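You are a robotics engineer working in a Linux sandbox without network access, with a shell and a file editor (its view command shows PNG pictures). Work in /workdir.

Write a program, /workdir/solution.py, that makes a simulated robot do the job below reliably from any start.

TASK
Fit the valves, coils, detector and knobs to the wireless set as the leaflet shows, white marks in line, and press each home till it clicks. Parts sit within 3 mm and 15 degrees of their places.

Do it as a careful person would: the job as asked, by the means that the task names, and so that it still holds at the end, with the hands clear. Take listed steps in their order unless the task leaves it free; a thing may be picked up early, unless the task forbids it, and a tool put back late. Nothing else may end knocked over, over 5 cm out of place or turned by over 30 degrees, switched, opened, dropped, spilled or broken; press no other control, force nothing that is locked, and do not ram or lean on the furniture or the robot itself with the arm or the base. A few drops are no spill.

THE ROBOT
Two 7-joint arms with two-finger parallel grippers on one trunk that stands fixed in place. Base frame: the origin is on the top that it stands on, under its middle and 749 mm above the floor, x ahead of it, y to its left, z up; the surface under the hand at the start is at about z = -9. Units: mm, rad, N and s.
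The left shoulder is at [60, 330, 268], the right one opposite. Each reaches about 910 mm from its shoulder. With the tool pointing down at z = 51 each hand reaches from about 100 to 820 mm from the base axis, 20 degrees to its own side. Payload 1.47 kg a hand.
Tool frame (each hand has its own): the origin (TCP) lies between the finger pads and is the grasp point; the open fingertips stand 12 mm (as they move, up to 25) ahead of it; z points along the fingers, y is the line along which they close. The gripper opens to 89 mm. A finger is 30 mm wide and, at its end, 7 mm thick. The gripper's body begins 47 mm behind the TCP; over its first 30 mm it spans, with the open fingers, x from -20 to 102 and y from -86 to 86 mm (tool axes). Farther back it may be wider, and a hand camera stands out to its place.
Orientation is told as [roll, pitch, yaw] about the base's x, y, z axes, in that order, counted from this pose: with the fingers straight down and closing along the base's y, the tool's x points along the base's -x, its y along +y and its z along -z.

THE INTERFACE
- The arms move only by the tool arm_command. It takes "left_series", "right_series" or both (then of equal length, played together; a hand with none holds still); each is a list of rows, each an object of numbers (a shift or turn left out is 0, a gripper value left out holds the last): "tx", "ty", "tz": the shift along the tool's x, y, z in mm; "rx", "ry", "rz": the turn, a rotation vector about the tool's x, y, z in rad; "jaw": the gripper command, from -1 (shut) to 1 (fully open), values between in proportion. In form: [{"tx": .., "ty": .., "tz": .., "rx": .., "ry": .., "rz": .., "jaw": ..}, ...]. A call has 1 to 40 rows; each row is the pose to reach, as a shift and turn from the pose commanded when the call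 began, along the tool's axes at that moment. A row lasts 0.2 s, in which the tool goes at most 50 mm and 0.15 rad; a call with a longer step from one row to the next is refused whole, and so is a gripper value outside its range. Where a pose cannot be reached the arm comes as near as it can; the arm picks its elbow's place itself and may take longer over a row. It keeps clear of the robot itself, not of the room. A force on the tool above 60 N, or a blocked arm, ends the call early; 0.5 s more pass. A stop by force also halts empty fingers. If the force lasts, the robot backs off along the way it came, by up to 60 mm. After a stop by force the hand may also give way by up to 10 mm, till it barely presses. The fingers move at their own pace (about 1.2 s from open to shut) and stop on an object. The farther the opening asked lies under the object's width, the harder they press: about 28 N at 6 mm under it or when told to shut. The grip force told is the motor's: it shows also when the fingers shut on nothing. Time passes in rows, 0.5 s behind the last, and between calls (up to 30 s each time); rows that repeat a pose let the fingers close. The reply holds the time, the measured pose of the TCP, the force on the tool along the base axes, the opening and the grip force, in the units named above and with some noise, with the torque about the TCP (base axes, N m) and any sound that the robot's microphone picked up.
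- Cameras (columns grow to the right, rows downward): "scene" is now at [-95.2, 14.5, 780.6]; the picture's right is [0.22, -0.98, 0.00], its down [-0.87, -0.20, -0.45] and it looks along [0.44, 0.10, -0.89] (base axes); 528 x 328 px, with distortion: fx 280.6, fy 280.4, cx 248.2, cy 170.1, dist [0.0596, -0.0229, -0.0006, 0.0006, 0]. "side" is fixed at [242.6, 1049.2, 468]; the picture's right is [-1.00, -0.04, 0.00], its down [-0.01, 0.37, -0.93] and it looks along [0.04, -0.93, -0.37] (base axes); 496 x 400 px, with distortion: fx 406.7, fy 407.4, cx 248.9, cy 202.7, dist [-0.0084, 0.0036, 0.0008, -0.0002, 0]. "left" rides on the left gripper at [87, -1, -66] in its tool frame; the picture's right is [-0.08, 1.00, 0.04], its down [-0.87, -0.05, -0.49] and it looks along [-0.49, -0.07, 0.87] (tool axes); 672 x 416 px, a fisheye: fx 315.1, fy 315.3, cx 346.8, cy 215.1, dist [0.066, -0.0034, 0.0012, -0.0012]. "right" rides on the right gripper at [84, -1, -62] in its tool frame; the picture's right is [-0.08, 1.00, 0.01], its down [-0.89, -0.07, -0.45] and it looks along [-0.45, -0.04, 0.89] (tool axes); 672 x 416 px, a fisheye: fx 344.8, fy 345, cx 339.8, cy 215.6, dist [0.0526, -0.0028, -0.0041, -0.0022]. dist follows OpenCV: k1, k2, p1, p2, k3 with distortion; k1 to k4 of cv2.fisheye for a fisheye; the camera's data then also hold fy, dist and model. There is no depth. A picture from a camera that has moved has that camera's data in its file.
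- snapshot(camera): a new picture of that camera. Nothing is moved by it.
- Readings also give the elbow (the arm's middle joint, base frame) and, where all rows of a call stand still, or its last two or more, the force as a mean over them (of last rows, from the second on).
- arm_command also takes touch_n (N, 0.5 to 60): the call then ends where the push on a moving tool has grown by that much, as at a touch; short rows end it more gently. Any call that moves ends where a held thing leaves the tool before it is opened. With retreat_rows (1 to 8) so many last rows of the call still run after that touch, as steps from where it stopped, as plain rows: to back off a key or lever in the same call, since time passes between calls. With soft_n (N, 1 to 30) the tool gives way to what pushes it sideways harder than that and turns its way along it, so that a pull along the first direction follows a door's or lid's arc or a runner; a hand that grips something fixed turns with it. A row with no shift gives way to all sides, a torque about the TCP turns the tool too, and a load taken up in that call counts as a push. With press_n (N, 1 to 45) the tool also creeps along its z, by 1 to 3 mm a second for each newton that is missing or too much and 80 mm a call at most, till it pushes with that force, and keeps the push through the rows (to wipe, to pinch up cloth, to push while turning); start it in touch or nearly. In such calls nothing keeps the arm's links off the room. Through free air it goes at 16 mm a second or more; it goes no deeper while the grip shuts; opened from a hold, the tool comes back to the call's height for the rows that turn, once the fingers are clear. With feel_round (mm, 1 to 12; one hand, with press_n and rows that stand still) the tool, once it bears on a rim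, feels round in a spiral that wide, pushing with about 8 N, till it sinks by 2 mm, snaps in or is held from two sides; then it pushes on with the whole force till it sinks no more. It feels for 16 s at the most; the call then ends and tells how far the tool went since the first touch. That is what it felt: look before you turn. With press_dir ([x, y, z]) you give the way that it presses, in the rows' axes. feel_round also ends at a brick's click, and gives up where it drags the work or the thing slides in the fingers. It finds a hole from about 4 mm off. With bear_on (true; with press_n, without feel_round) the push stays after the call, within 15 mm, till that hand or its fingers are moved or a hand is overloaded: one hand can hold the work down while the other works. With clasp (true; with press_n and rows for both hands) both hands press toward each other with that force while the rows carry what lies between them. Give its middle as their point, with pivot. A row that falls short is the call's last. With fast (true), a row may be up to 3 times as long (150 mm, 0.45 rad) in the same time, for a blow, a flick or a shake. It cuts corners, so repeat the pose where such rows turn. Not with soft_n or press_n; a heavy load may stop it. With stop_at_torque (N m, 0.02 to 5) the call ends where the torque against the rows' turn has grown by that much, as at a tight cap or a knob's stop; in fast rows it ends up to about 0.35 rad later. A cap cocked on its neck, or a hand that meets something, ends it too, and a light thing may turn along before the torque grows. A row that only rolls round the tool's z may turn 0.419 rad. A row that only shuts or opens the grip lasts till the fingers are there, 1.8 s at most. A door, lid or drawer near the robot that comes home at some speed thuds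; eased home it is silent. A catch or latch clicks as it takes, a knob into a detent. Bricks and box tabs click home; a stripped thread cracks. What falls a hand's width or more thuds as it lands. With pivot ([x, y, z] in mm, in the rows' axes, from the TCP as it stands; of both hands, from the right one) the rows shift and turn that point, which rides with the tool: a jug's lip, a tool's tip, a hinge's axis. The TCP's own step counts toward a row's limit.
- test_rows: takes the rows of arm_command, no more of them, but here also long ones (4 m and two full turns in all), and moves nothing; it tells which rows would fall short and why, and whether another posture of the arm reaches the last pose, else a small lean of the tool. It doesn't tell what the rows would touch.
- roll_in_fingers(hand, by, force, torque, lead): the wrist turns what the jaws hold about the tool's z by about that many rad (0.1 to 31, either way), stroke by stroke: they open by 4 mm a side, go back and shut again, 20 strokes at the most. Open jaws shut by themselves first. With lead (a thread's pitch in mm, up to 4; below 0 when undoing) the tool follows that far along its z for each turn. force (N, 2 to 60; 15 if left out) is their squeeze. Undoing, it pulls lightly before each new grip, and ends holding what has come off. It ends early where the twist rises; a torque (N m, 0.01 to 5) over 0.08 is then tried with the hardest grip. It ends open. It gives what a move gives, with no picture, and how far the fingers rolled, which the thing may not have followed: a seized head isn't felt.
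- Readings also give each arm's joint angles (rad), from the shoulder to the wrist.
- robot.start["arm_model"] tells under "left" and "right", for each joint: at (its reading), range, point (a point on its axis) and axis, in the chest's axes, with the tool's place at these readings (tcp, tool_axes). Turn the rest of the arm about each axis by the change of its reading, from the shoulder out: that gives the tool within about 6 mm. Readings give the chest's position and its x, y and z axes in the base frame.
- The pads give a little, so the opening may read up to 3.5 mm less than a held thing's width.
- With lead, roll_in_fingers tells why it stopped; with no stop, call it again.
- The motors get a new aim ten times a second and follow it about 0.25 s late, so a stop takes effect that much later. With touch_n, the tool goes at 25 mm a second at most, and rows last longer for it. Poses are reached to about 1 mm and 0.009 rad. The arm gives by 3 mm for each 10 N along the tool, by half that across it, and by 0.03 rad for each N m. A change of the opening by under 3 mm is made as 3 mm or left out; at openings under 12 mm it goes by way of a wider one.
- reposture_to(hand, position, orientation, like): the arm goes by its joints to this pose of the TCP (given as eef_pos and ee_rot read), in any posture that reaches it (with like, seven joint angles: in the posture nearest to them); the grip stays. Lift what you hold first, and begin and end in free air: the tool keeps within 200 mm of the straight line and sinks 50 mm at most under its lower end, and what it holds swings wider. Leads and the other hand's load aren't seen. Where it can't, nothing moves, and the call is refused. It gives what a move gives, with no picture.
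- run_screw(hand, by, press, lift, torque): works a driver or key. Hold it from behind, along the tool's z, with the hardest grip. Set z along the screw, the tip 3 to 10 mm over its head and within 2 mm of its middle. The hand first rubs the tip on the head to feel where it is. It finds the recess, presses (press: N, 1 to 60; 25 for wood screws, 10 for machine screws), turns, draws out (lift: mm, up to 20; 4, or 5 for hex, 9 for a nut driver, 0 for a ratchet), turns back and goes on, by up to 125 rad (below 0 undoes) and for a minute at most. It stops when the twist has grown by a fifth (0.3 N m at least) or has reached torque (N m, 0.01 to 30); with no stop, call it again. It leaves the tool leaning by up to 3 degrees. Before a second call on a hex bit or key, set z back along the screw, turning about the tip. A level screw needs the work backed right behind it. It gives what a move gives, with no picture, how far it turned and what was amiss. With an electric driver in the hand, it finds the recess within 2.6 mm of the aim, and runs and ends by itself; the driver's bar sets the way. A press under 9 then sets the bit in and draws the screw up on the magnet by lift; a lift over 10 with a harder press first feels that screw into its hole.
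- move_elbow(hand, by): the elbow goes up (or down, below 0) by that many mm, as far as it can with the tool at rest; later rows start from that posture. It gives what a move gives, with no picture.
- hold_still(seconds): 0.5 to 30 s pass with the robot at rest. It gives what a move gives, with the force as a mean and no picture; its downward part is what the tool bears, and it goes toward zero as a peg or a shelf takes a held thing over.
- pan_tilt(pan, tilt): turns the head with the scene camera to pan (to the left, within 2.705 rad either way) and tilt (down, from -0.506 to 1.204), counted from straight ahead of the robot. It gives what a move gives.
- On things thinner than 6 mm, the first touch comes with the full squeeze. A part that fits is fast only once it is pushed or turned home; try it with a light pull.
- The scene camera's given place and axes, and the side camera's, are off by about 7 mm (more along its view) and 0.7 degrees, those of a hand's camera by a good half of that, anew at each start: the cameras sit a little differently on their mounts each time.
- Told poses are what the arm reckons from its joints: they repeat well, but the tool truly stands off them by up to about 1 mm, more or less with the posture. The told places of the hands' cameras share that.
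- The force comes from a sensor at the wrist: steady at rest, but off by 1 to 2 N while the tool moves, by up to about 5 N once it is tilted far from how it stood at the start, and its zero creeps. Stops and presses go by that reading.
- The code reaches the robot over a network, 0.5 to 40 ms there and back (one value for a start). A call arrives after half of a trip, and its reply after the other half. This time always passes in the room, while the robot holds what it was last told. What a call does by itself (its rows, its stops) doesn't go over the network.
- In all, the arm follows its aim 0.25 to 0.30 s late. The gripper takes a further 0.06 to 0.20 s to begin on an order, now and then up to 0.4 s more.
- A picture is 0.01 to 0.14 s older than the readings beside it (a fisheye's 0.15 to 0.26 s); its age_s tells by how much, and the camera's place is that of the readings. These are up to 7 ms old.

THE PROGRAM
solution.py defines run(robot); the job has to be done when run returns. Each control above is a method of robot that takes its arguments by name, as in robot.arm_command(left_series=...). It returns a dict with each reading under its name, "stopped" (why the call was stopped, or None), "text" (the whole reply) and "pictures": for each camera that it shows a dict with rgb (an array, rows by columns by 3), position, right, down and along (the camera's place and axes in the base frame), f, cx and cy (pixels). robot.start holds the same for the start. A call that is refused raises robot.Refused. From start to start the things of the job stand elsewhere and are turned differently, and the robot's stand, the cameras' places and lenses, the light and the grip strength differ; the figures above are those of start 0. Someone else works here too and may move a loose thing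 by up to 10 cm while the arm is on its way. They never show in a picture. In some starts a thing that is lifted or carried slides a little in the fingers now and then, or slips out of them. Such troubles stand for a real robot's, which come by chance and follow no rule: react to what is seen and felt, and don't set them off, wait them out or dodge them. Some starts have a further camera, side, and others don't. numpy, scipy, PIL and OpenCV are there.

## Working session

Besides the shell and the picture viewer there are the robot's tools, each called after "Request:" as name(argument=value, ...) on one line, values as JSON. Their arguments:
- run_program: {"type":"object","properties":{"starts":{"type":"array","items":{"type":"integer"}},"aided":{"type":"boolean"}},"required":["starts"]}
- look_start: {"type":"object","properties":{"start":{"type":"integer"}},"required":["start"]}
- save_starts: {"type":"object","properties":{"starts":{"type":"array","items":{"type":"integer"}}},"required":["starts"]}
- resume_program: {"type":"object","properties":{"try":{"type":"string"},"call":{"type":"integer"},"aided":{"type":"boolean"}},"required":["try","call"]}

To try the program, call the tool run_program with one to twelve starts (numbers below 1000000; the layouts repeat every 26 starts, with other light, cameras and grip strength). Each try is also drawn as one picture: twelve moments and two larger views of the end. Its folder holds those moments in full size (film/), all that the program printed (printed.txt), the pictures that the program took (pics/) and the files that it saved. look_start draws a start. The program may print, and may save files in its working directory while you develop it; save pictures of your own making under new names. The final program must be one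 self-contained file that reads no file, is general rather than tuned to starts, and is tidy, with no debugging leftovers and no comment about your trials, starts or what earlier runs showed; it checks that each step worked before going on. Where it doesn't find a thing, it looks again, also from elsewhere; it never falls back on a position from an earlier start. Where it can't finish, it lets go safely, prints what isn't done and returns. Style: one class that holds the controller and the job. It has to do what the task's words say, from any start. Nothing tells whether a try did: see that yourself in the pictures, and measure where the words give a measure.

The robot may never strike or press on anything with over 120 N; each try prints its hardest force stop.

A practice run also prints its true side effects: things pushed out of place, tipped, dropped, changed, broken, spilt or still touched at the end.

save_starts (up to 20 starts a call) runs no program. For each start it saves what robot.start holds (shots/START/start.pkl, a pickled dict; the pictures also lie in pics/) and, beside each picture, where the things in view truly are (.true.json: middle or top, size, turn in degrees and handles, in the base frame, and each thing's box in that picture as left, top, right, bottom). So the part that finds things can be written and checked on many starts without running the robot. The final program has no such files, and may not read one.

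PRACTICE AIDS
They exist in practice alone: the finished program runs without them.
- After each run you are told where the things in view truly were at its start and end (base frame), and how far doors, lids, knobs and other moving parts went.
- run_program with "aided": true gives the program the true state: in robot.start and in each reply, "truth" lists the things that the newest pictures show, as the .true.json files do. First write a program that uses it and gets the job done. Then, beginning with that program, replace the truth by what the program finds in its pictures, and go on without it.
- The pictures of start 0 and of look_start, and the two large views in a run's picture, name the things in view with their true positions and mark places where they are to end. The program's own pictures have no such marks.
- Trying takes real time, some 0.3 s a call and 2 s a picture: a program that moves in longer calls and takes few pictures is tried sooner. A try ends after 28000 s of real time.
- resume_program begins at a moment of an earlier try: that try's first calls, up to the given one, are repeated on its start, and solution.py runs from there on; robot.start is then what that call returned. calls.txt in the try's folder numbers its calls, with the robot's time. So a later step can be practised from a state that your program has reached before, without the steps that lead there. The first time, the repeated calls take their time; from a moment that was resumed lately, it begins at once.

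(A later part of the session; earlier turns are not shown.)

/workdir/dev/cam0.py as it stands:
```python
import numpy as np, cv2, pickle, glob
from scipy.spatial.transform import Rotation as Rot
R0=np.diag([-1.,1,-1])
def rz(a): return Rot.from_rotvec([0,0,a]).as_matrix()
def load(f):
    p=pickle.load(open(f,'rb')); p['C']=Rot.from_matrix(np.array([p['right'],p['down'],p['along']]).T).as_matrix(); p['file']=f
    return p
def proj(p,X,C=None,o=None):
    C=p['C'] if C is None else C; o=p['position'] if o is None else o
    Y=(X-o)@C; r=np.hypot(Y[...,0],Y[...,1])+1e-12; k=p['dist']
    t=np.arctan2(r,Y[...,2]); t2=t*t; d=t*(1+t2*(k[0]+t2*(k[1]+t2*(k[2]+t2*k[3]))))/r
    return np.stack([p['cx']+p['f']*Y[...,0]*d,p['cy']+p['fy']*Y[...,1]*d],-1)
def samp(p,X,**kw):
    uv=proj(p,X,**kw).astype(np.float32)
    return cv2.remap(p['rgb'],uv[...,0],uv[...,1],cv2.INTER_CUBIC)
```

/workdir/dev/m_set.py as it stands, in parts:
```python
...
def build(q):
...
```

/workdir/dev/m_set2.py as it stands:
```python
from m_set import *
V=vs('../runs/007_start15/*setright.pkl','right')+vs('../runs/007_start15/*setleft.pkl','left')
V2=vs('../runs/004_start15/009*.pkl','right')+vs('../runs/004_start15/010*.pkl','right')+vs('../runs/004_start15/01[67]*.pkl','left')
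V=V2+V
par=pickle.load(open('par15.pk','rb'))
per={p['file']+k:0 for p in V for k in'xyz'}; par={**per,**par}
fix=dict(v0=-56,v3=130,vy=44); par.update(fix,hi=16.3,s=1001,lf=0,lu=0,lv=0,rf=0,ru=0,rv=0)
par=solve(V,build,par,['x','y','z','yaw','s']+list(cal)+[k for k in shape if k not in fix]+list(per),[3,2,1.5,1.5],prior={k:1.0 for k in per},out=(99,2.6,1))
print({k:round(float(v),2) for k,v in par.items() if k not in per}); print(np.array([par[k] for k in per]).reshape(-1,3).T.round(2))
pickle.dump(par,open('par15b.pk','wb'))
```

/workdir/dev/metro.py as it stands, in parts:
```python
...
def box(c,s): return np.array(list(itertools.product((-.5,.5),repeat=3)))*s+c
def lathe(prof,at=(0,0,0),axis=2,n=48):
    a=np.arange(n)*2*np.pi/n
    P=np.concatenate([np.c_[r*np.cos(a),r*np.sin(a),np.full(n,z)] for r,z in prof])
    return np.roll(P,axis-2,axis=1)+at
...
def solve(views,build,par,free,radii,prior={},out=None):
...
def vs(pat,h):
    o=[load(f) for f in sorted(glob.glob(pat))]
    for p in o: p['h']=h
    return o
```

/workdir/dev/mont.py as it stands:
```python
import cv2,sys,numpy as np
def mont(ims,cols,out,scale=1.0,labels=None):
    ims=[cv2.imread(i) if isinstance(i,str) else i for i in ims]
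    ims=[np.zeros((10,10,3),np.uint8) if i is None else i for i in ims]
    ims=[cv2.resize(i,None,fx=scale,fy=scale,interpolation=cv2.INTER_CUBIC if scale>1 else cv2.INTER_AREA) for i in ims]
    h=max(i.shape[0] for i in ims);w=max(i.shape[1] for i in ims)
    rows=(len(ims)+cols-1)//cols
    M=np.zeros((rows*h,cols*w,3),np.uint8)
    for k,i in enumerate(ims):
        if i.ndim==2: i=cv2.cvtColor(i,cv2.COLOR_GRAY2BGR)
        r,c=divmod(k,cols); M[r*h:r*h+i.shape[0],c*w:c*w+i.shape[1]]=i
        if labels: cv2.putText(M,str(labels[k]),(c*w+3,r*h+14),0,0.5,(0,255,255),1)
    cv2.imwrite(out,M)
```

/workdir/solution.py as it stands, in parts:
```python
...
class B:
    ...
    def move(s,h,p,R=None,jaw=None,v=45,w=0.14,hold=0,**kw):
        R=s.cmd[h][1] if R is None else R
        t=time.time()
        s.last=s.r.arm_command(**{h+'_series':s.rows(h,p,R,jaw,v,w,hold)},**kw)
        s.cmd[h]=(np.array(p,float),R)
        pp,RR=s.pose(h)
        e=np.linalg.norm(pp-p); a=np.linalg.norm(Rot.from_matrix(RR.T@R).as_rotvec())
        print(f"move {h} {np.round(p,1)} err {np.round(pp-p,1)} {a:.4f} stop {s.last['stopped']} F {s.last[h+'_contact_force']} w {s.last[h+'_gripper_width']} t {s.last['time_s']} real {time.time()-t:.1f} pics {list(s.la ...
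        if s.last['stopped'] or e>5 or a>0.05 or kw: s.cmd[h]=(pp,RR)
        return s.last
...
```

View /workdir/v/a.png

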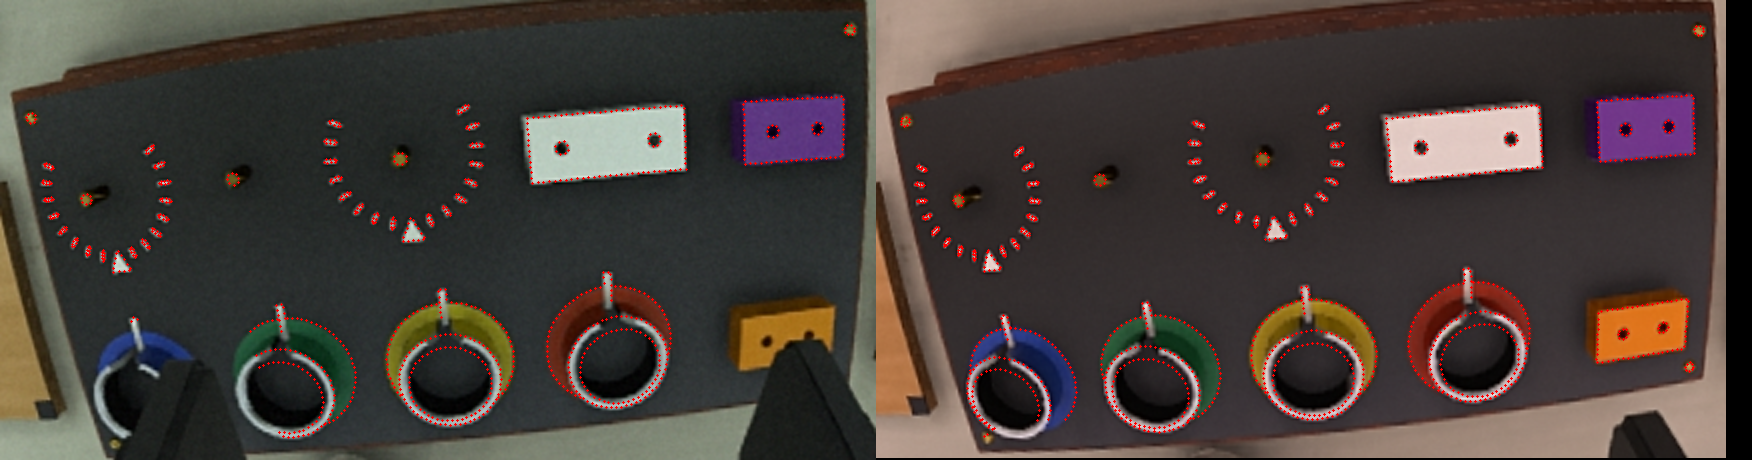

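```bash
cd /workdir/dev; python3 - <<'E'
import re
s=open('metro.py').read()
s=s.replace("    for p in o: p['h']=h\n","""    st=pickle.load(open('/workdir/shots/15/start.pkl','rb')); sp=st['pictures'][h]; C0=np.array([sp['right'],sp['down'],sp['along']]).T
    for p in o:
        p['h']=h
        if h+'_eef_pos' not in p['read']:
            R=Rot.from_matrix(p['C']@C0.T); p['read']={h+'_eef_pos':p['position']-R.apply(sp['position']-st[h+'_eef_pos']),h+'_ee_rot':R.as_euler('xyz'),h+'_gripper_width':88.8}
""")
open('metro.py','w').write(s)
E
sed -i 's/hi=16.3,/hi=19,hs=18.8,ro=17.5,ri=14.8,/' m_set2.py; python3 m_set2.py; cp ../v/a.png ../v/a0.png
cat > m_parts.py <<'E'
from metro import *
P15=pickle.load(open('par15b.pk','rb')); cal={h+k:P15[h+k] for h in'lr' for k in 'xyzabc'}
def place(q,M,lie=True):
    R=rz(q.yaw/1000)@Rot.from_rotvec([q.tilt/1000,0,0]).as_matrix()@rz(q.roll/1000)
    return [(m,P@R.T+[q.x,q.y,q.z]) for m,P in M]
def pins(q,d): return [('any',lathe([(q.pr,0),(q.pr,-q.pl+2),(q.pt,-q.pl)],(s*d,0,0),n=16)) for s in(-1,1)]
def coil(q): return place(q,[('dark',box([0,0,q.bh/2],[q.bl,q.bw,q.bh])),('any',lathe([(q.R,-q.t),(q.R,q.t)],(0,0,q.c),axis=1)),('any',lathe([(q.r,q.t),(q.r,q.t+.05)],(0,0,q.c),axis=1))]+pins(q,9))
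def det(q): return place(q,[('dark',box([0,0,q.bh/2],[q.bl,q.bw,q.bh]))]+[('any',box([s*q.ux,0,(q.bh+q.top)/2],[q.ul,q.uw,q.top-q.bh])) for s in(-1,1)]+pins(q,16))
ZS=[30,36,42,48,54,60,66,72,77,81]
def valve(q): return place(q,[('any',lathe([(q.r-q.ch,0),(q.r,q.ch),(q.r,q.h)])),('any',lathe([(getattr(q,f'b{z}'),z) for z in ZS]+[(2,q.top)])),('any',lathe([(q.pr,-14.2),(q.pr,-q.pe)],(0,0,q.pz),axis=1,n=12))])
def knob(q): return place(q,[('dark',lathe([(q.R,0),(q.R,q.h0),(q.r,q.h1)])),('any',lathe([(q.r,q.h1),(q.r,q.h)])),('white',box([0,q.m0,q.h+.05],[q.mw,q.ml,.1])),('white',box([0,q.m1,q.h2],[q.mw,q.ml1,.1]))])
def small(q): return place(q,[('dark',lathe([(q.r,0),(q.r,q.h)]))])
def go(V,b,c,yaw,tilt,cz,roll,sh,posefree,n,fix={}):
    R=rz(np.radians(yaw))@Rot.from_rotvec([np.radians(tilt),0,0]).as_matrix(); o=np.array(c)-R@[0,0,cz]
    par=dict(cal,x=o[0],y=o[1],z=o[2],yaw=np.radians(yaw)*1000,tilt=np.radians(tilt)*1000,roll=roll*1000,**sh,**fix); per={p['file']+k:0 for p in V for k in'xyz'}; par.update(per)
    par=solve(V,b,par,posefree+list(per),[6,4],prior={k:.3 for k in per})
    par=solve(V,b,par,posefree+list(sh)+list(per),[5,4,3,2,2],prior={k:.3 for k in per},out=(1,2,4))
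    print(n,{k:round(float(v),2) for k,v in par.items() if k not in per and k not in cal})
    return cv2.imread('../v/a.png')
r4='../runs/004_start15/';r7='../runs/007_start15/'
pf=['x','y','z','yaw','tilt']
I=[go(vs(r4+'*orange.pkl','left'),coil,[296,455,7],86,91,29,0,dict(bh=14,bl=36,bw=18,R=29,t=8,c=41,r=17,pr=2,pl=12,pt=1),pf,'orange'),
go(vs(r4+'*purple.pkl','left'),coil,[450,463,7],-145+90,91,23,0,dict(bh=14,bl=36,bw=18,R=23,t=8,c=35,r=11,pr=2,pl=12,pt=1),pf,'purple'),
go(vs(r7+'*crystal.pkl','right'),det,[171,-10,8],-100,90,10.5,0,dict(bh=13,bl=50,bw=18,ux=16,top=33,ul=4,uw=14,pr=2,pl=12,pt=1),pf,'det')]
mont(I,1,'../v/a.png')
E
python3 m_parts.py | grep -v "^[3456] "
```

```text
3 19926 mad 0.201
2 22141 mad 0.161
1.5 18777 mad 0.145
1.5 18796 mad 0.145
{'x': 331.18, 'y': 19.3, 'z': 64.96, 'yaw': -1458.76, 's': 994.34, 'tx': -0.2, 'ty': 0.86, 'v0': -56.0, 'v1': 5.99, 'v2': 68.0, 'v3': 130.0, 'vy': 44.0, 'rr': 24.55, 'hr': 0.04, 'ro': 18.59, 'hs': 15.83, 'ri': 15.45, 'hi': 14.51, 'my': 20.83, 'mw': 2.59, 'ml': 13.92, 'hm': 0.34, 'k0': 13.98, 'k1': 71.97, 'k2': 129.99, 'ky': -37.97, 'tr': 26.0, 'tl': 4.27, 't0': 23.45, 't1': 32.16, 'tw': 4.27, 'ta': 15.01, 'sr': 2.06, 'sh': 14.23, 'px': -124.98, 'py': -35.96, 'ox': -124.95, 'oy': 44.01, 'pl': 39.83, 'pw': 21.88, 'ph': 12.7, 'pd': 8.98, 'dx': -56.01, 'dy': -36.0, 'dl': 53.97, 'dw': 21.95, 'dh': 12.65, 'dd': 15.99, 'hole': 2.24, 'scr': 1.94, 'sch': 0.77, 'scx': 155.93, 'scy': 70.98, 'lx': 0.5, 'ly': -0.1, 'lz': -4.39, 'la': 4.5, 'lb': -0.41, 'lc': -4.19, 'rx': -5.19, 'ry': -0.66, 'rz': 4.44, 'ra': -4.74, 'rb': 4.01, 'rc': -5.02, 'lf': 0.0, 'lu': 0.0, 'lv': 0.0, 'rf': 0.0, 'ru': 0.0, 'rv': 0.0}
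[[-0.04  0.77 -0.46  0.2   0.08 -0.4  -0.11 -0.08  0.13  0.27  0.07  0.24  0.11 -0.25 -0.39  0.14  0.1  -0.03  0.   -0.07 -0.07 -0.22]
 [-0.55  0.76 -0.26  0.71 -0.34 -0.32 -0.18  0.12 -0.11 -0.2  -0.37 -0.44 -0.39  0.17  0.03  0.37  0.35 -0.03  0.22  0.17  0.22  0.07]
 [-0.04  0.18 -0.01 -0.24  0.06 -0.07  0.02 -0.02 -0.11  0.12  0.03  0.11 -0.09  0.12 -0.02  0.1  -0.11 -0.12  0.1   0.04  0.01 -0.05]]
2 793 mad 0.315
2 791 mad 0.312
orange {'x': 267.24, 'y': 456.6, 'z': 8.6, 'yaw': 1515.71, 'tilt': 1605.58, 'roll': 0.0, 'bh': 12.93, 'bl': 32.53, 'bw': 16.38, 'R': 28.42, 't': 7.81, 'c': 40.25, 'r': 16.83, 'pr': 1.45, 'pl': 12.3, 'pt': -0.12}
2 226 mad 0.682
2 227 mad 0.6
purple {'x': 469.12, 'y': 475.46, 'z': 8.39, 'yaw': -1004.24, 'tilt': 1566.95, 'roll': 0.0, 'bh': 16.82, 'bl': 38.72, 'bw': 9.79, 'R': 23.05, 't': 8.02, 'c': 34.54, 'r': 10.53, 'pr': -0.69, 'pl': 2.06, 'pt': 0.82}
2 755 mad 0.475
2 770 mad 0.44
det {'x': 181.04, 'y': -11.38, 'z': 8.11, 'yaw': -1742.6, 'tilt': 1599.92, 'roll': 0.0, 'bh': 13.04, 'bl': 48.71, 'bw': 16.52, 'ux': 17.13, 'top': 31.95, 'ul': 3.88, 'uw': 14.65, 'pr': 0.99, 'pl': 12.5, 'pt': 0.11}
```

View /workdir/v/a.png

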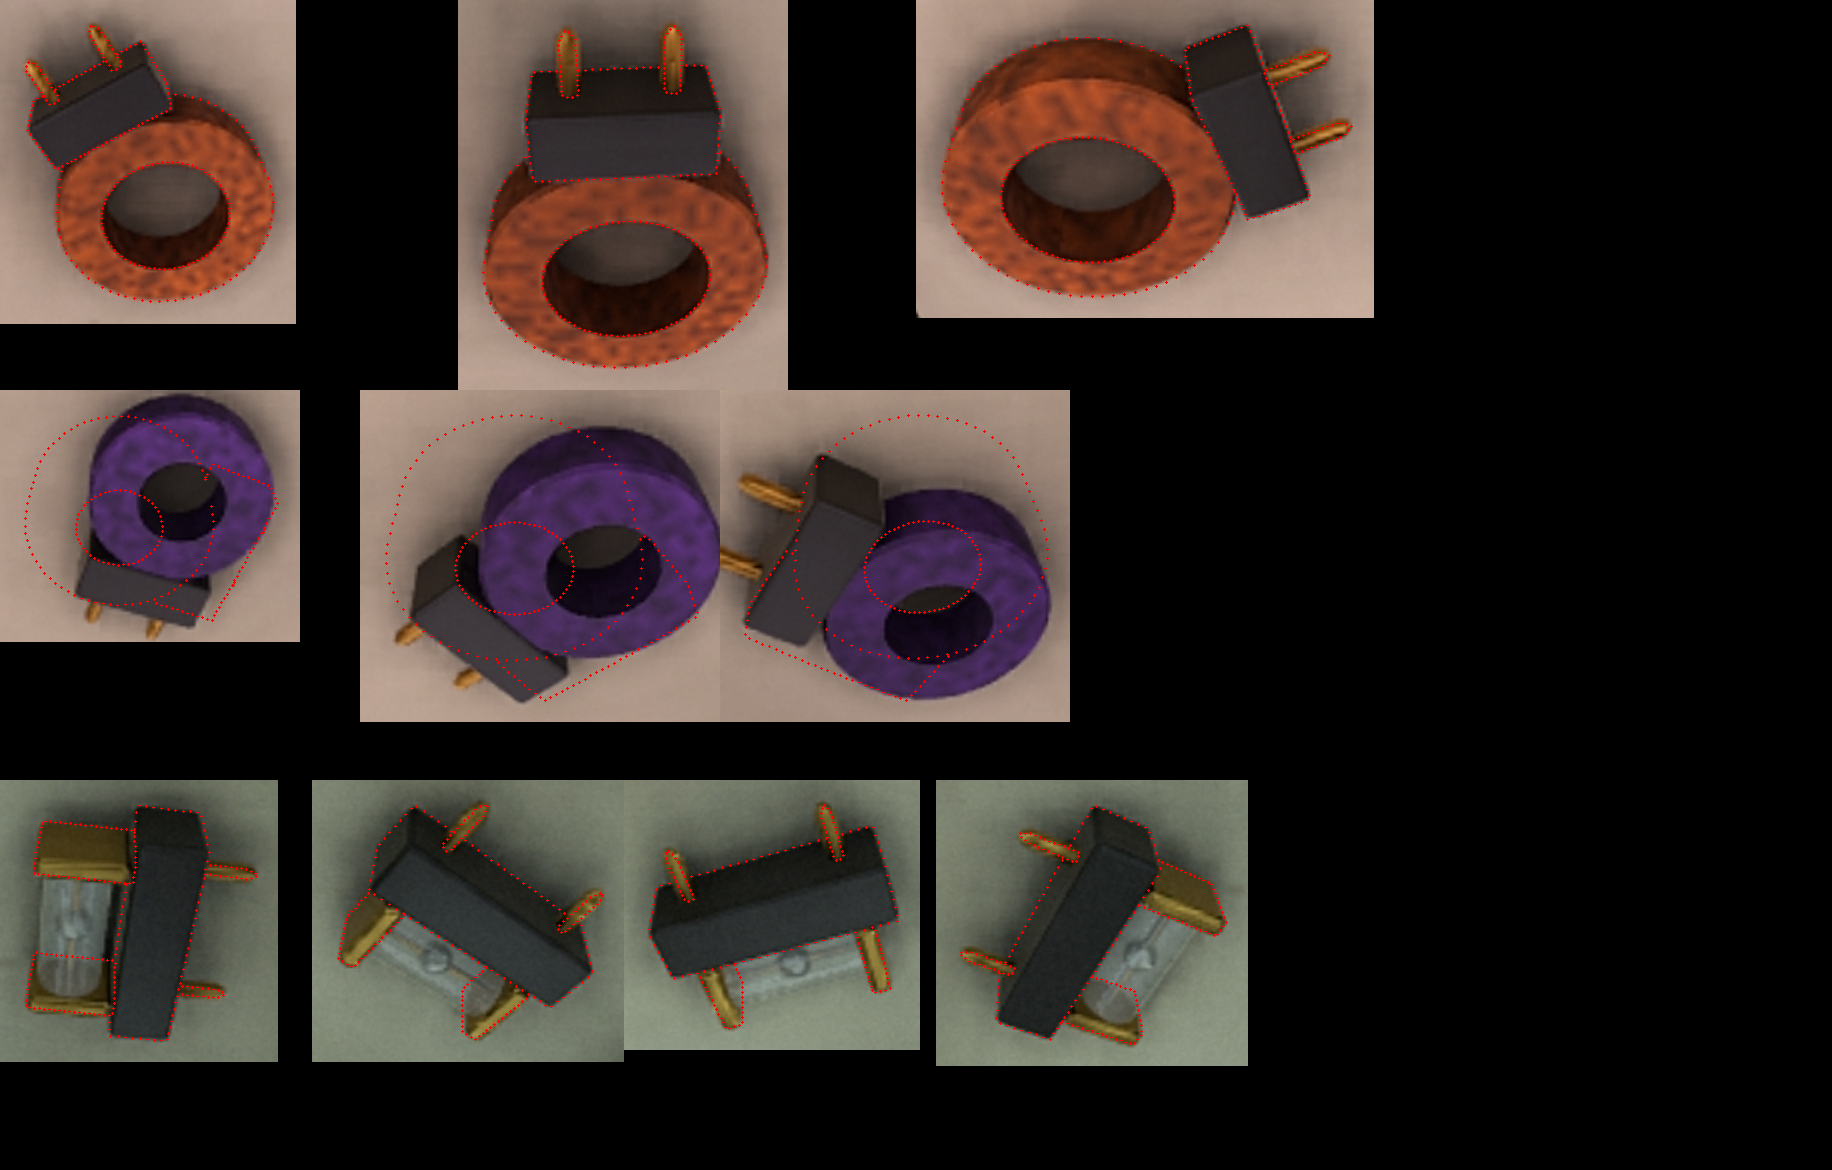

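```bash
cd /workdir/dev; python3 - <<'E' | grep -v "^[3456] "
s=open('m_parts.py').read().split("I=[go")[0]
exec(s)
def box(c,s,b=0.8):
    return np.concatenate([np.array(list(itertools.product((-.5,.5),repeat=3)))*(np.array(s)-2*b*(1-e)*(min(s)>2))+c for e in np.eye(3)])
go(vs(r4+'*orange.pkl','left'),coil,[296,455,7],86,91,29,0,dict(bh=14,bl=34,bw=18,R=29,t=8,c=41,r=17,pr=2,pl=12,pt=1),pf,'orange')
go(vs(r4+'*purple.pkl','left'),coil,[450,463,7],-145,91,23,0,dict(bh=14,bl=34,bw=18,R=23,t=8,c=35,r=11,pr=2,pl=12,pt=1),pf,'purple')
go(vs(r7+'*crystal.pkl','right'),det,[171,-10,8],-100,90,10.5,0,dict(bh=14,bl=50,bw=18,ux=17,top=33,ul=4,uw=15,pr=2,pl=12,pt=1),pf,'det')
prof=dict(zip([f'b{z}' for z in ZS],[12.5,14,15.5,17,17.8,18,17.3,15,11,5]))
I=[go(vs(r7+'*green.pkl','right'),valve,[161,-102,15],77,87,41.5,1.5,dict(r=14.5,ch=1,h=30,top=83,pr=1.2,pe=19,pz=8,**prof),pf+['roll'],'valve')]
I+=[go(vs(r4+'*small.pkl','left'),small,[452,308,11],143,0,12,0,dict(r=12,h=24),['x','y','z'],'small')]
I+=[go(vs(r7+'*tuning.pkl','left'),knob,[96,218,11],151,0,12,0,dict(R=22,h0=3,r=14,h=24,m0=8,mw=2,ml=9,m1=18,ml1=6),['x','y','yaw'],'knob',dict(h1=6,h2=6.1))]
mont(I,1,'../v/a.png')
E
```

```text
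2 782 mad 0.289
2 784 mad 0.291
orange {'x': 267.15, 'y': 456.63, 'z': 8.51, 'yaw': 1515.12, 'tilt': 1603.48, 'roll': 0.0, 'bh': 13.15, 'bl': 32.92, 'bw': 17.68, 'R': 28.4, 't': 7.82, 'c': 40.35, 'r': 16.82, 'pr': 1.5, 'pl': 11.96, 'pt': 0.26}
2 658 mad 0.212
2 659 mad 0.214
purple {'x': 463.67, 'y': 444.69, 'z': 7.88, 'yaw': -2524.19, 'tilt': 1587.1, 'roll': 0.0, 'bh': 13.53, 'bl': 33.24, 'bw': 17.52, 'R': 22.5, 't': 7.66, 'c': 34.59, 'r': 10.79, 'pr': 1.84, 'pl': 12.3, 'pt': 0.65}
2 775 mad 0.292
2 771 mad 0.283
det {'x': 181.19, 'y': -11.42, 'z': 7.91, 'yaw': -1738.35, 'tilt': 1571.36, 'roll': 0.0, 'bh': 13.59, 'bl': 49.08, 'bw': 17.54, 'ux': 17.36, 'top': 32.1, 'ul': 4.43, 'uw': 16.13, 'pr': 0.86, 'pl': 11.94, 'pt': 1.26}
2 561 mad 0.298
2 562 mad 0.305
valve {'x': 122.11, 'y': -86.54, 'z': 13.9, 'yaw': 1178.74, 'tilt': 1537.57, 'roll': 1418.83, 'r': 14.44, 'ch': 1.52, 'h': 29.8, 'top': 84.76, 'pr': 0.44, 'pe': 19.22, 'pz': 8.09, 'b30': 13.33, 'b36': 14.08, 'b42': 15.2, 'b48': 16.18, 'b54': 17.51, 'b60': 18.0, 'b66': 17.82, 'b72': 16.13, 'b77': 14.59, 'b81': 4.7}
2 249 mad 0.335
2 249 mad 0.341
small {'x': 452.11, 'y': 307.56, 'z': -0.98, 'yaw': 2495.82, 'tilt': 0.0, 'roll': 0.0, 'r': 11.99, 'h': 21.36}
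2 451 mad 0.265
2 451 mad 0.249
knob {'x': 96.08, 'y': 217.38, 'z': -1.0, 'yaw': 2644.83, 'tilt': 0.0, 'roll': 0.0, 'R': 21.43, 'h0': 3.86, 'r': 13.16, 'h': 24.43, 'm0': 5.5, 'mw': 2.85, 'ml': 9.9, 'm1': 18.21, 'ml1': 8.55, 'h1': 6.0, 'h2': 6.1}
```

View /workdir/v/a.png

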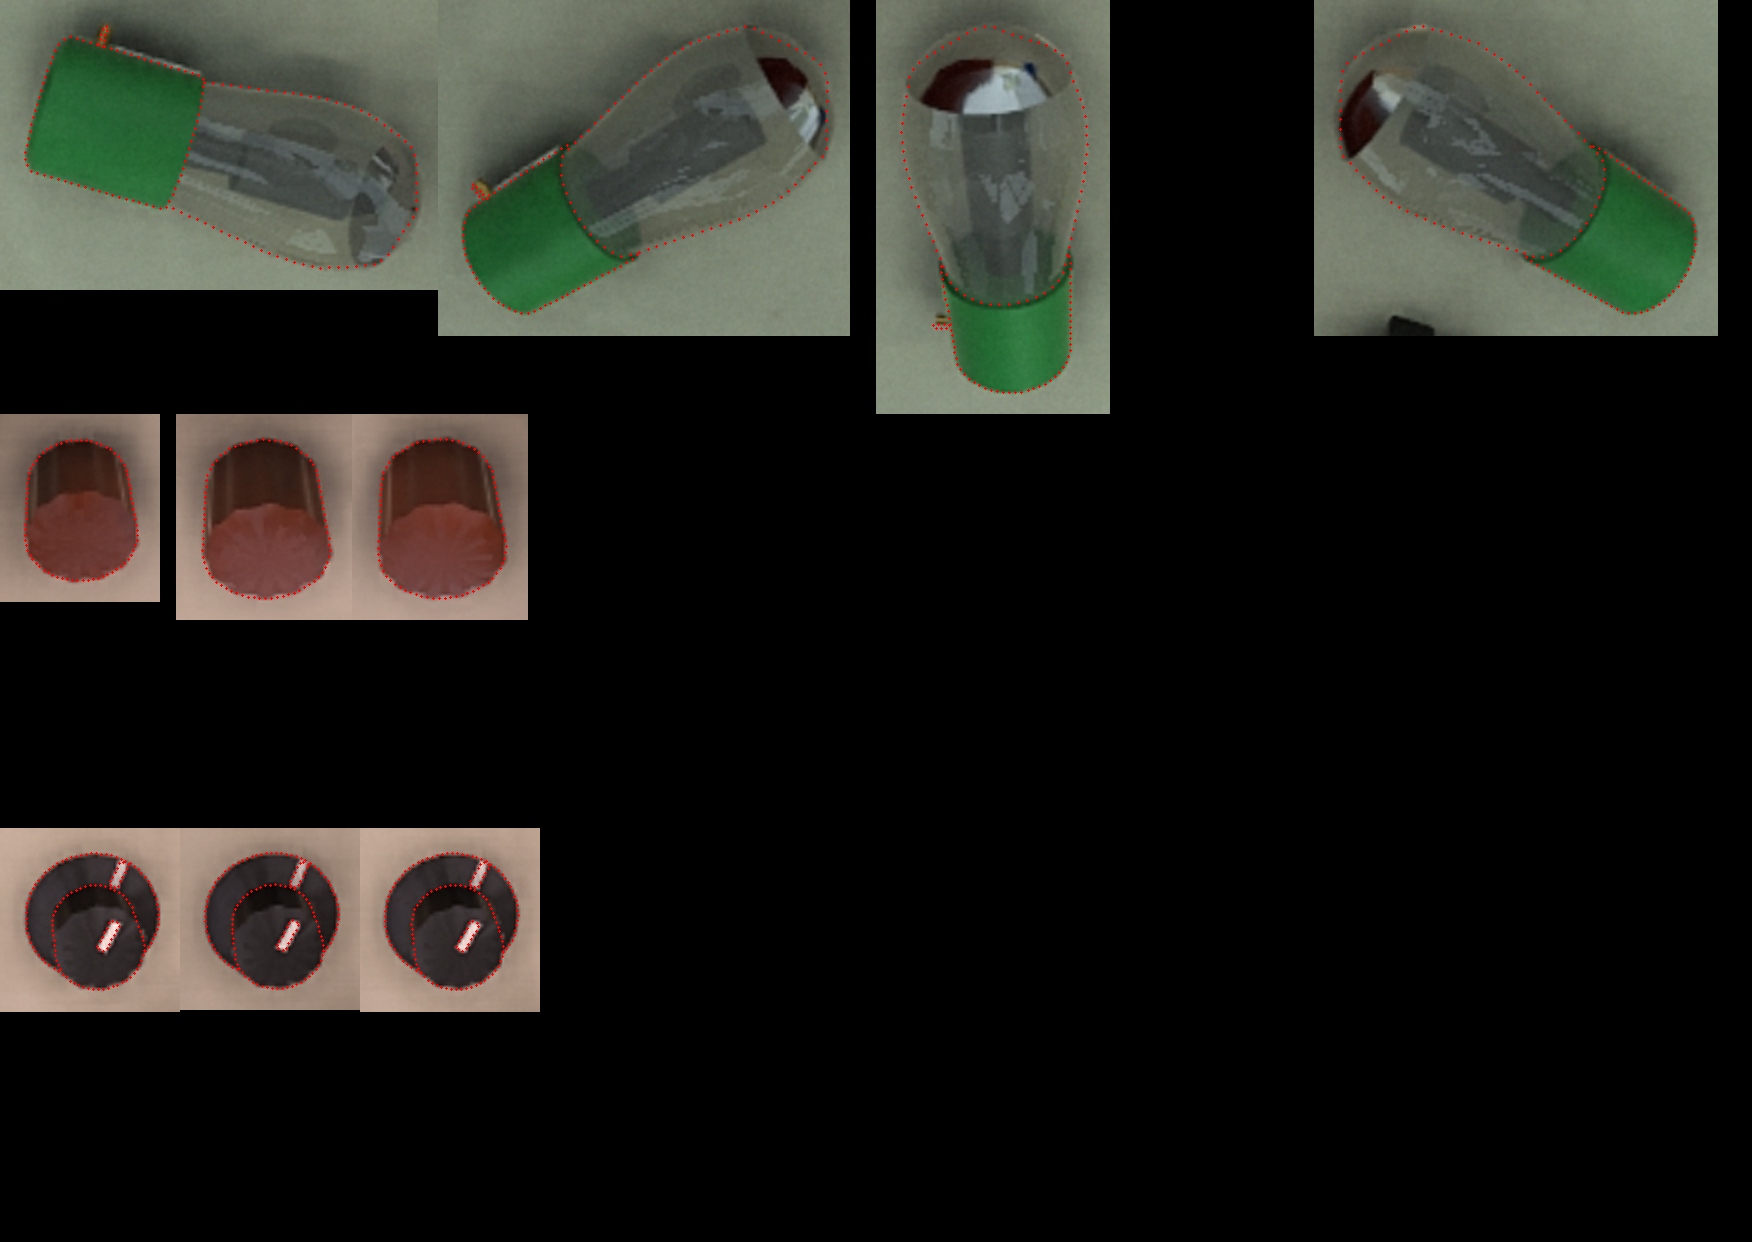

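```bash
cd /workdir; df -h . | tail -1; mkdir -p src
cat > src/a_geometry.py <<'E'
"""Fits the knobs, the detector, the coils and the valves to the wireless set.

The hand cameras survey the table and are calibrated on the set's deck. Each part is
found by fitting its outline, taken with a grip from which it can be turned upright,
measured again in the fingers above its socket, and pressed home till it clicks.
Lengths are in mm, angles in rad; a pose is a 4 x 4 matrix.
"""
import itertools
from types import SimpleNamespace as Record

import cv2
import numpy as np
from scipy.optimize import least_squares, minimize
from scipy.spatial import ConvexHull, cKDTree
from scipy.spatial.transform import Rotation

HANDS = ("left", "right")
SIDE = {"left": 1, "right": -1}
X, Y, Z = np.eye(3)
FINGERS_DOWN = np.diag([-1.0, 1.0, -1.0, 1.0])
FULL_OPENING = 88.8
deg = np.radians


# ---------------------------------------------------------------- geometry

def norm(v):
    return np.linalg.norm(v, axis=-1)


def unit(v):
    return np.asarray(v) / (norm(v)[..., None] + 1e-12)


def shift(v):
    """Pose (or poses) of a pure translation."""
    v = np.asarray(v, float)
    pose = np.tile(np.eye(4), v.shape[:-1] + (1, 1))
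    pose[..., :3, 3] = v
    return pose


def turn(vector, about=(0, 0, 0)):
    """Pose (or poses) of a rotation vector's turn about a point."""
    rotation = Rotation.from_rotvec(vector).as_matrix()
    pose = shift(about - rotation @ about)
    pose[..., :3, :3] = rotation
    return pose


def frame(y, z, origin):
    """Pose with the given z axis and a y axis as near to y as can be."""
    z = unit(z)
    x = unit(np.cross(y, z))
    pose = shift(np.broadcast_to(origin, x.shape))
    pose[..., :3, :3] = np.stack(np.broadcast_arrays(x, np.cross(z, x), z), -1)
    return pose


def inverse(pose):
    return np.linalg.inv(pose)


def apply(pose, points):
    """Points (n x 3) or one point, moved by a pose or by each of many."""
    points = np.asarray(points, float)
    if points.ndim == 1:
        return pose[..., :3, :3] @ points + pose[..., :3, 3]
    return points @ np.swapaxes(pose[..., :3, :3], -1, -2) + pose[..., None, :3, 3]


def rotation_of(pose):
    return Rotation.from_matrix(pose[..., :3, :3]).as_rotvec()


def apart(a, b, at=(0, 0, 0)):
    """Distance (of the point at) and angle between two poses."""
    return norm(apply(a, at) - apply(b, at)), norm(rotation_of(inverse(a) @ b))


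def circle(count):
    return np.arange(count) * 2 * np.pi / count


def heading(angle):
    return np.stack([np.cos(angle), np.sin(angle), 0 * angle], -1)


def grid(*axes):
    return np.stack(np.meshgrid(*axes, indexing="ij"), -1).reshape(-1, len(axes)).astype(float)


def box(middle, size, bevel=0.0):
    corners = grid(*[(-0.5, 0.5)] * 3)
    cuts = 2 * bevel * (1 - np.eye(3)) if bevel else np.zeros((1, 3))
    return np.concatenate([corners * (size - cut) + middle for cut in cuts])


def lathe(profile, at=(0, 0, 0), axis=2, sides=32):
    """Corners of a body of revolution with a profile of (radius, height) pairs."""
    rings = [heading(circle(sides)) * radius + Z * height for radius, height in profile]
    return np.roll(np.concatenate(rings), axis - 2, axis=1) + at


def faces_of(points):
    """Outward planes (normal, offset) of the convex body round some points."""
    return np.unique(ConvexHull(points).equations.round(4), axis=0)


def moved_faces(faces, pose):
    return faces @ inverse(pose)


def distance_to(faces, points):
    """Distance of points from a convex body: never too large, negative inside."""
    return (points @ faces[:, :-1].T + faces[:, -1]).max(-1)


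def hidden_by(faces, eye, points):
    """Which points a convex body hides from the eye."""
    rays = points - eye
    slope = rays @ faces[:, :3].T
    cross = -(faces[:, :3] @ eye + faces[:, 3]) / np.where(abs(slope) < 1e-9, 1e-9, slope)
    enter = np.where(slope < -1e-9, cross, 0).max(1)
    leave = np.where(slope < -1e-9, np.inf, cross).min(1)
    return (enter < leave) & (enter < 1 - 0.4 / norm(rays))


E
cat > src/c_arm.py <<'E'
# ---------------------------------------------------------------- the arms

def make_arm(start, hand):
    """An arm's joints, and a stock of natural postures from which to solve for a pose."""
    model, chest = start["arm_model"][hand], np.array(start["chest position"])
    axes = unit(model["axis"])
    tool = np.array(model["tool_axes"])
    arm = Record(at=np.array(model["at"]), limits=np.array(model["range"]).T, axes=axes,
                 spin=np.array([np.cross(np.eye(3), axis) for axis in axes]),
                 points=np.array(model["point"] + [model["tcp"]]) + chest,
                 tool=frame(tool[1], tool[2], 0)[:3, :3])
    stock = np.random.default_rng(0).uniform([-2.8, -1.5, -1.1, 0.4, -2.6, -1.5, 0],
                                             [2.8, 1.5, 1.1, 3.1, 2.6, 2.9, 0], (40000, 7))
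    pose = forward(arm, stock)[0]
    useful = (pose[:, 2, 2] < 0.3) & (pose[:, 2, 3] > -60) & (pose[:, 2, 3] < 550)
    arm.stock, arm.index = stock[useful], cKDTree(posture_key(pose[useful]))
    return arm


def posture_key(poses):
    return np.c_[apply(poses, -240 * Z), 200 * poses[:, :3, 2]]


def forward(arm, postures):
    """Tool poses, joint places and joint axes for an array of postures."""
    angles = (postures - arm.at)[..., None, None]
    rotation = np.tile(np.eye(3), (len(postures), 1, 1))
    places, axes = [np.tile(arm.points[0], (len(postures), 1))], []
    for j, spin in enumerate(arm.spin):
        axes.append(rotation @ arm.axes[j])
        rotation = rotation @ (np.eye(3) + np.sin(angles[:, j]) * spin
                               + (1 - np.cos(angles[:, j])) * (spin @ spin))
        places.append(places[-1] + rotation @ (arm.points[j + 1] - arm.points[j]))
    pose = shift(places.pop())
    pose[:, :3, :3] = rotation @ arm.tool
    return pose, np.stack(places, 1), np.stack(axes, 1)


def solve_arm(arm, poses, seeds, steps=8, relax=0):
    """Postures near the seeds that reach the poses, and which of them do.

    Over the first relax steps the spare joint eases towards an upright elbow and away
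    from the joints' ends.
    """
    postures = np.array(seeds, float)
    low, high = arm.limits + [[0.03], [-0.03]]
    for step in range(steps + 1):
        tool, places, axes = forward(arm, postures)
        error = np.c_[(poses - tool)[:, :3, 3] / 300, rotation_of(poses @ inverse(tool))]
        if step == steps:
            return postures, norm(error) < 0.003
        error *= np.minimum(1, 0.5 / (norm(error) + 1e-9))[:, None]
        columns = np.concatenate([np.cross(axes, tool[:, None, :3, 3] - places) / 300, axes], 2)
        jacobian = columns.transpose(0, 2, 1)
        ease = np.zeros_like(postures)
        if step < relax:
            ease = 0.7 * (np.clip(postures, low + 0.3, high - 0.3) - postures)
            ease -= postures * [0, 0, 0.25, 0, 0.05, 0, 0]
        rest = error[..., None] - jacobian @ ease[..., None]
        change = columns @ np.linalg.solve(jacobian @ columns + 1e-3 * np.eye(6), rest)
        postures = np.clip(postures + ease + change[..., 0], low, high)


def stock_seeds(arm, poses, count):
    """For each pose so many stock postures near it, the last joint rolled to suit."""
    seeds = arm.stock[arm.index.query(posture_key(poses), count)[1].ravel()]
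    tool, _, axes = forward(arm, seeds)
    have, want = tool[:, :3, 0], np.repeat(poses[:, :3, 0], count, 0)
    seeds[:, 6] = np.arctan2((np.cross(have, want) * axes[:, 6]).sum(1), (have * want).sum(1))
    return seeds


def tip_ahead(opening):
    """How far the fingertips stand ahead of the TCP: the fingers swing on 55 mm links."""
    return np.sqrt(55.0 ** 2 - (opening / 2 - 9.0) ** 2) - 30.0


def hand_balls(opening, closing_to, camera):
    """The gripper as rows of (x, y, z, radius, comfortable clearance) in the tool frame."""
    half, tip, knuckle = opening / 2, tip_ahead(closing_to), tip_ahead(opening)
    balls = []
    for side in (-1, 1):
        for x in (-15, -5, 5, 15):
            balls += [(x, side * y, z, 0, 5) for y, z in (
                (closing_to / 2 + 2, tip), (half, tip), (half + 7.5, knuckle),
                (half + 8.5, knuckle - 12), (half + 11, knuckle - 25), (half + 14, knuckle - 36))]
        for x in (-8, 8):
            balls += [(x, side * (half + 12), knuckle - 46, 10, 6),
                      (x, side * (half + 28), knuckle - 61, 14, 8),
                      (x, side * (half / 2 + 40), -72, 16, 8)]
        balls += [(0, side * 28, -69, 23, 10), (0, side * 26, -95, 33, 10),
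                  (0, side * 15, -125, 41, 12)]
    balls += [(0, 0, -69, 23, 10), (0, 0, -165, 45, 15), (0, 0, -210, 47, 20), (0, 0, -250, 50, 25)]
    housing = apply(camera, -10 * Z)
    balls += [(*housing, 24, 10), (*(housing + [35, 0, -140]) / 2, 16, 10)]
    return np.array(balls, float)


def link_balls(places, axes):
    """Middles, radii and comfortable clearances of balls that cover wrist, forearm and elbow."""
    shoulder, elbow, wrist = places[:, 1], places[:, 3], places[:, 5]
    back = axes[:, 4] * np.sign(((elbow - wrist) * axes[:, 4]).sum(1))[:, None]
    middles = [wrist + 32 * axes[:, 5], wrist - 32 * axes[:, 5], wrist + 70 * back,
               wrist + 140 * back, wrist + 210 * back, (wrist + 250 * back + elbow) / 2,
               elbow, (shoulder + elbow) / 2]
    return np.stack(middles, 1), np.array([50, 50, 68, 56, 56, 75, 85, 80.0]), np.full(8, 30.0)


def trunk_balls(arms):
    """The post that carries the head and the columns under the shoulders, as (x, y, z, radius)."""
    balls = [(0, 0, z, 36) for z in range(20, 290, 30)] + [(0, 0, -45, 75)]
    balls += [(-140 * t, 0, 280 + 500 * t, 45) for t in np.linspace(0.05, 1, 10)]
    for arm in arms:
        x, y, top = arm.points[0]
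        balls += [(x, y, z, 52) for z in np.linspace(25, top - 60, 7)]
        balls += [(x, y, top, 68), (x, y, -25, 75)]
    return np.array(balls, float)


E
cat > dev/build.py <<'E'
import sys,glob
core=''.join(open(f).read() for f in sorted(glob.glob('/workdir/src/*.py')))
open('/workdir/dev/core.py','w').write(core)
if len(sys.argv)>1:
    extra='' if sys.argv[1]=='final' else ''.join('\n'+open('/workdir/dev/'+f).read() for f in sys.argv[1:])
    open('/workdir/solution.py','w').write(core+extra)
E
cd dev; python3 build.py; python3 - <<'E'
from core import *
import pickle,time
from mont import mont
ims=[]
for s in (0,4,17):
  st=pickle.load(open(f'../shots/{s}/start.pkl','rb'))
  arms={h:make_arm(st,h) for h in HANDS}
  B=[trunk_balls(arms.values())]
  for h in HANDS:
    T,P,A=forward(arms[h],np.array([st[h+'_joint angles']])); p=st['pictures'][h]
    cam=inverse(T[0])@frame(p['down'],p['along'],p['position'])
    b=hand_balls(88.8,88.8,cam); B.append(np.c_[apply(T[0],b[:,:3]),b[:,3]]); m,r,_=link_balls(P,A); B.append(np.c_[m[0],r])
  B=np.concatenate(B)
  for c in('side','scene'):
    p=st['pictures'][c]; z=1.8; im=cv2.resize(p['rgb'][...,::-1],None,fx=z,fy=z,interpolation=cv2.INTER_CUBIC)
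    Yc=apply(inverse(frame(p['down'],p['along'],p['position'])),B[:,:3])
    for y,r in zip(Yc,B[:,3]):
        if y[2]>200:
            xy=y[:2]/y[2]; r2=xy@xy; xy=xy*(1+p['dist'][0]*r2+p['dist'][1]*r2*r2)
            cv2.circle(im,tuple(((xy*p['f']+[p['cx']+.5,p['cy']+.5])*z).astype(int)),max(1,int(r/y[2]*p['f']*z)),(0,0,255),1)
    ims.append(im[:600])
mont(ims[:4],2,'../v/a.png')
arm=arms['right']; rng=np.random.default_rng(1); N=1000
poses=shift(rng.uniform([100,-500,20],[600,200,200],(N,3)))@turn(np.c_[rng.normal(0,.5,(N,2)),np.zeros(N)])@turn(rng.uniform(-3.14,3.14,(N,1))*Z)@FINGERS_DOWN
t=time.time(); q,ok=solve_arm(arm,np.repeat(poses,3,0),stock_seeds(arm,poses,3),10,6); print(time.time()-t,ok.mean(),ok.reshape(-1,3).any(1).mean(),len(arm.stock))
q,ok=solve_arm(arm,np.repeat(poses,10,0),stock_seeds(arm,poses,10),25,6); print(ok.reshape(-1,10).any(1).mean())
E
```

```text
/dev/vda        252G  1.6G   80G   2% /
0.15328145027160645 0.8676666666666667 0.933 16978
0.94
```

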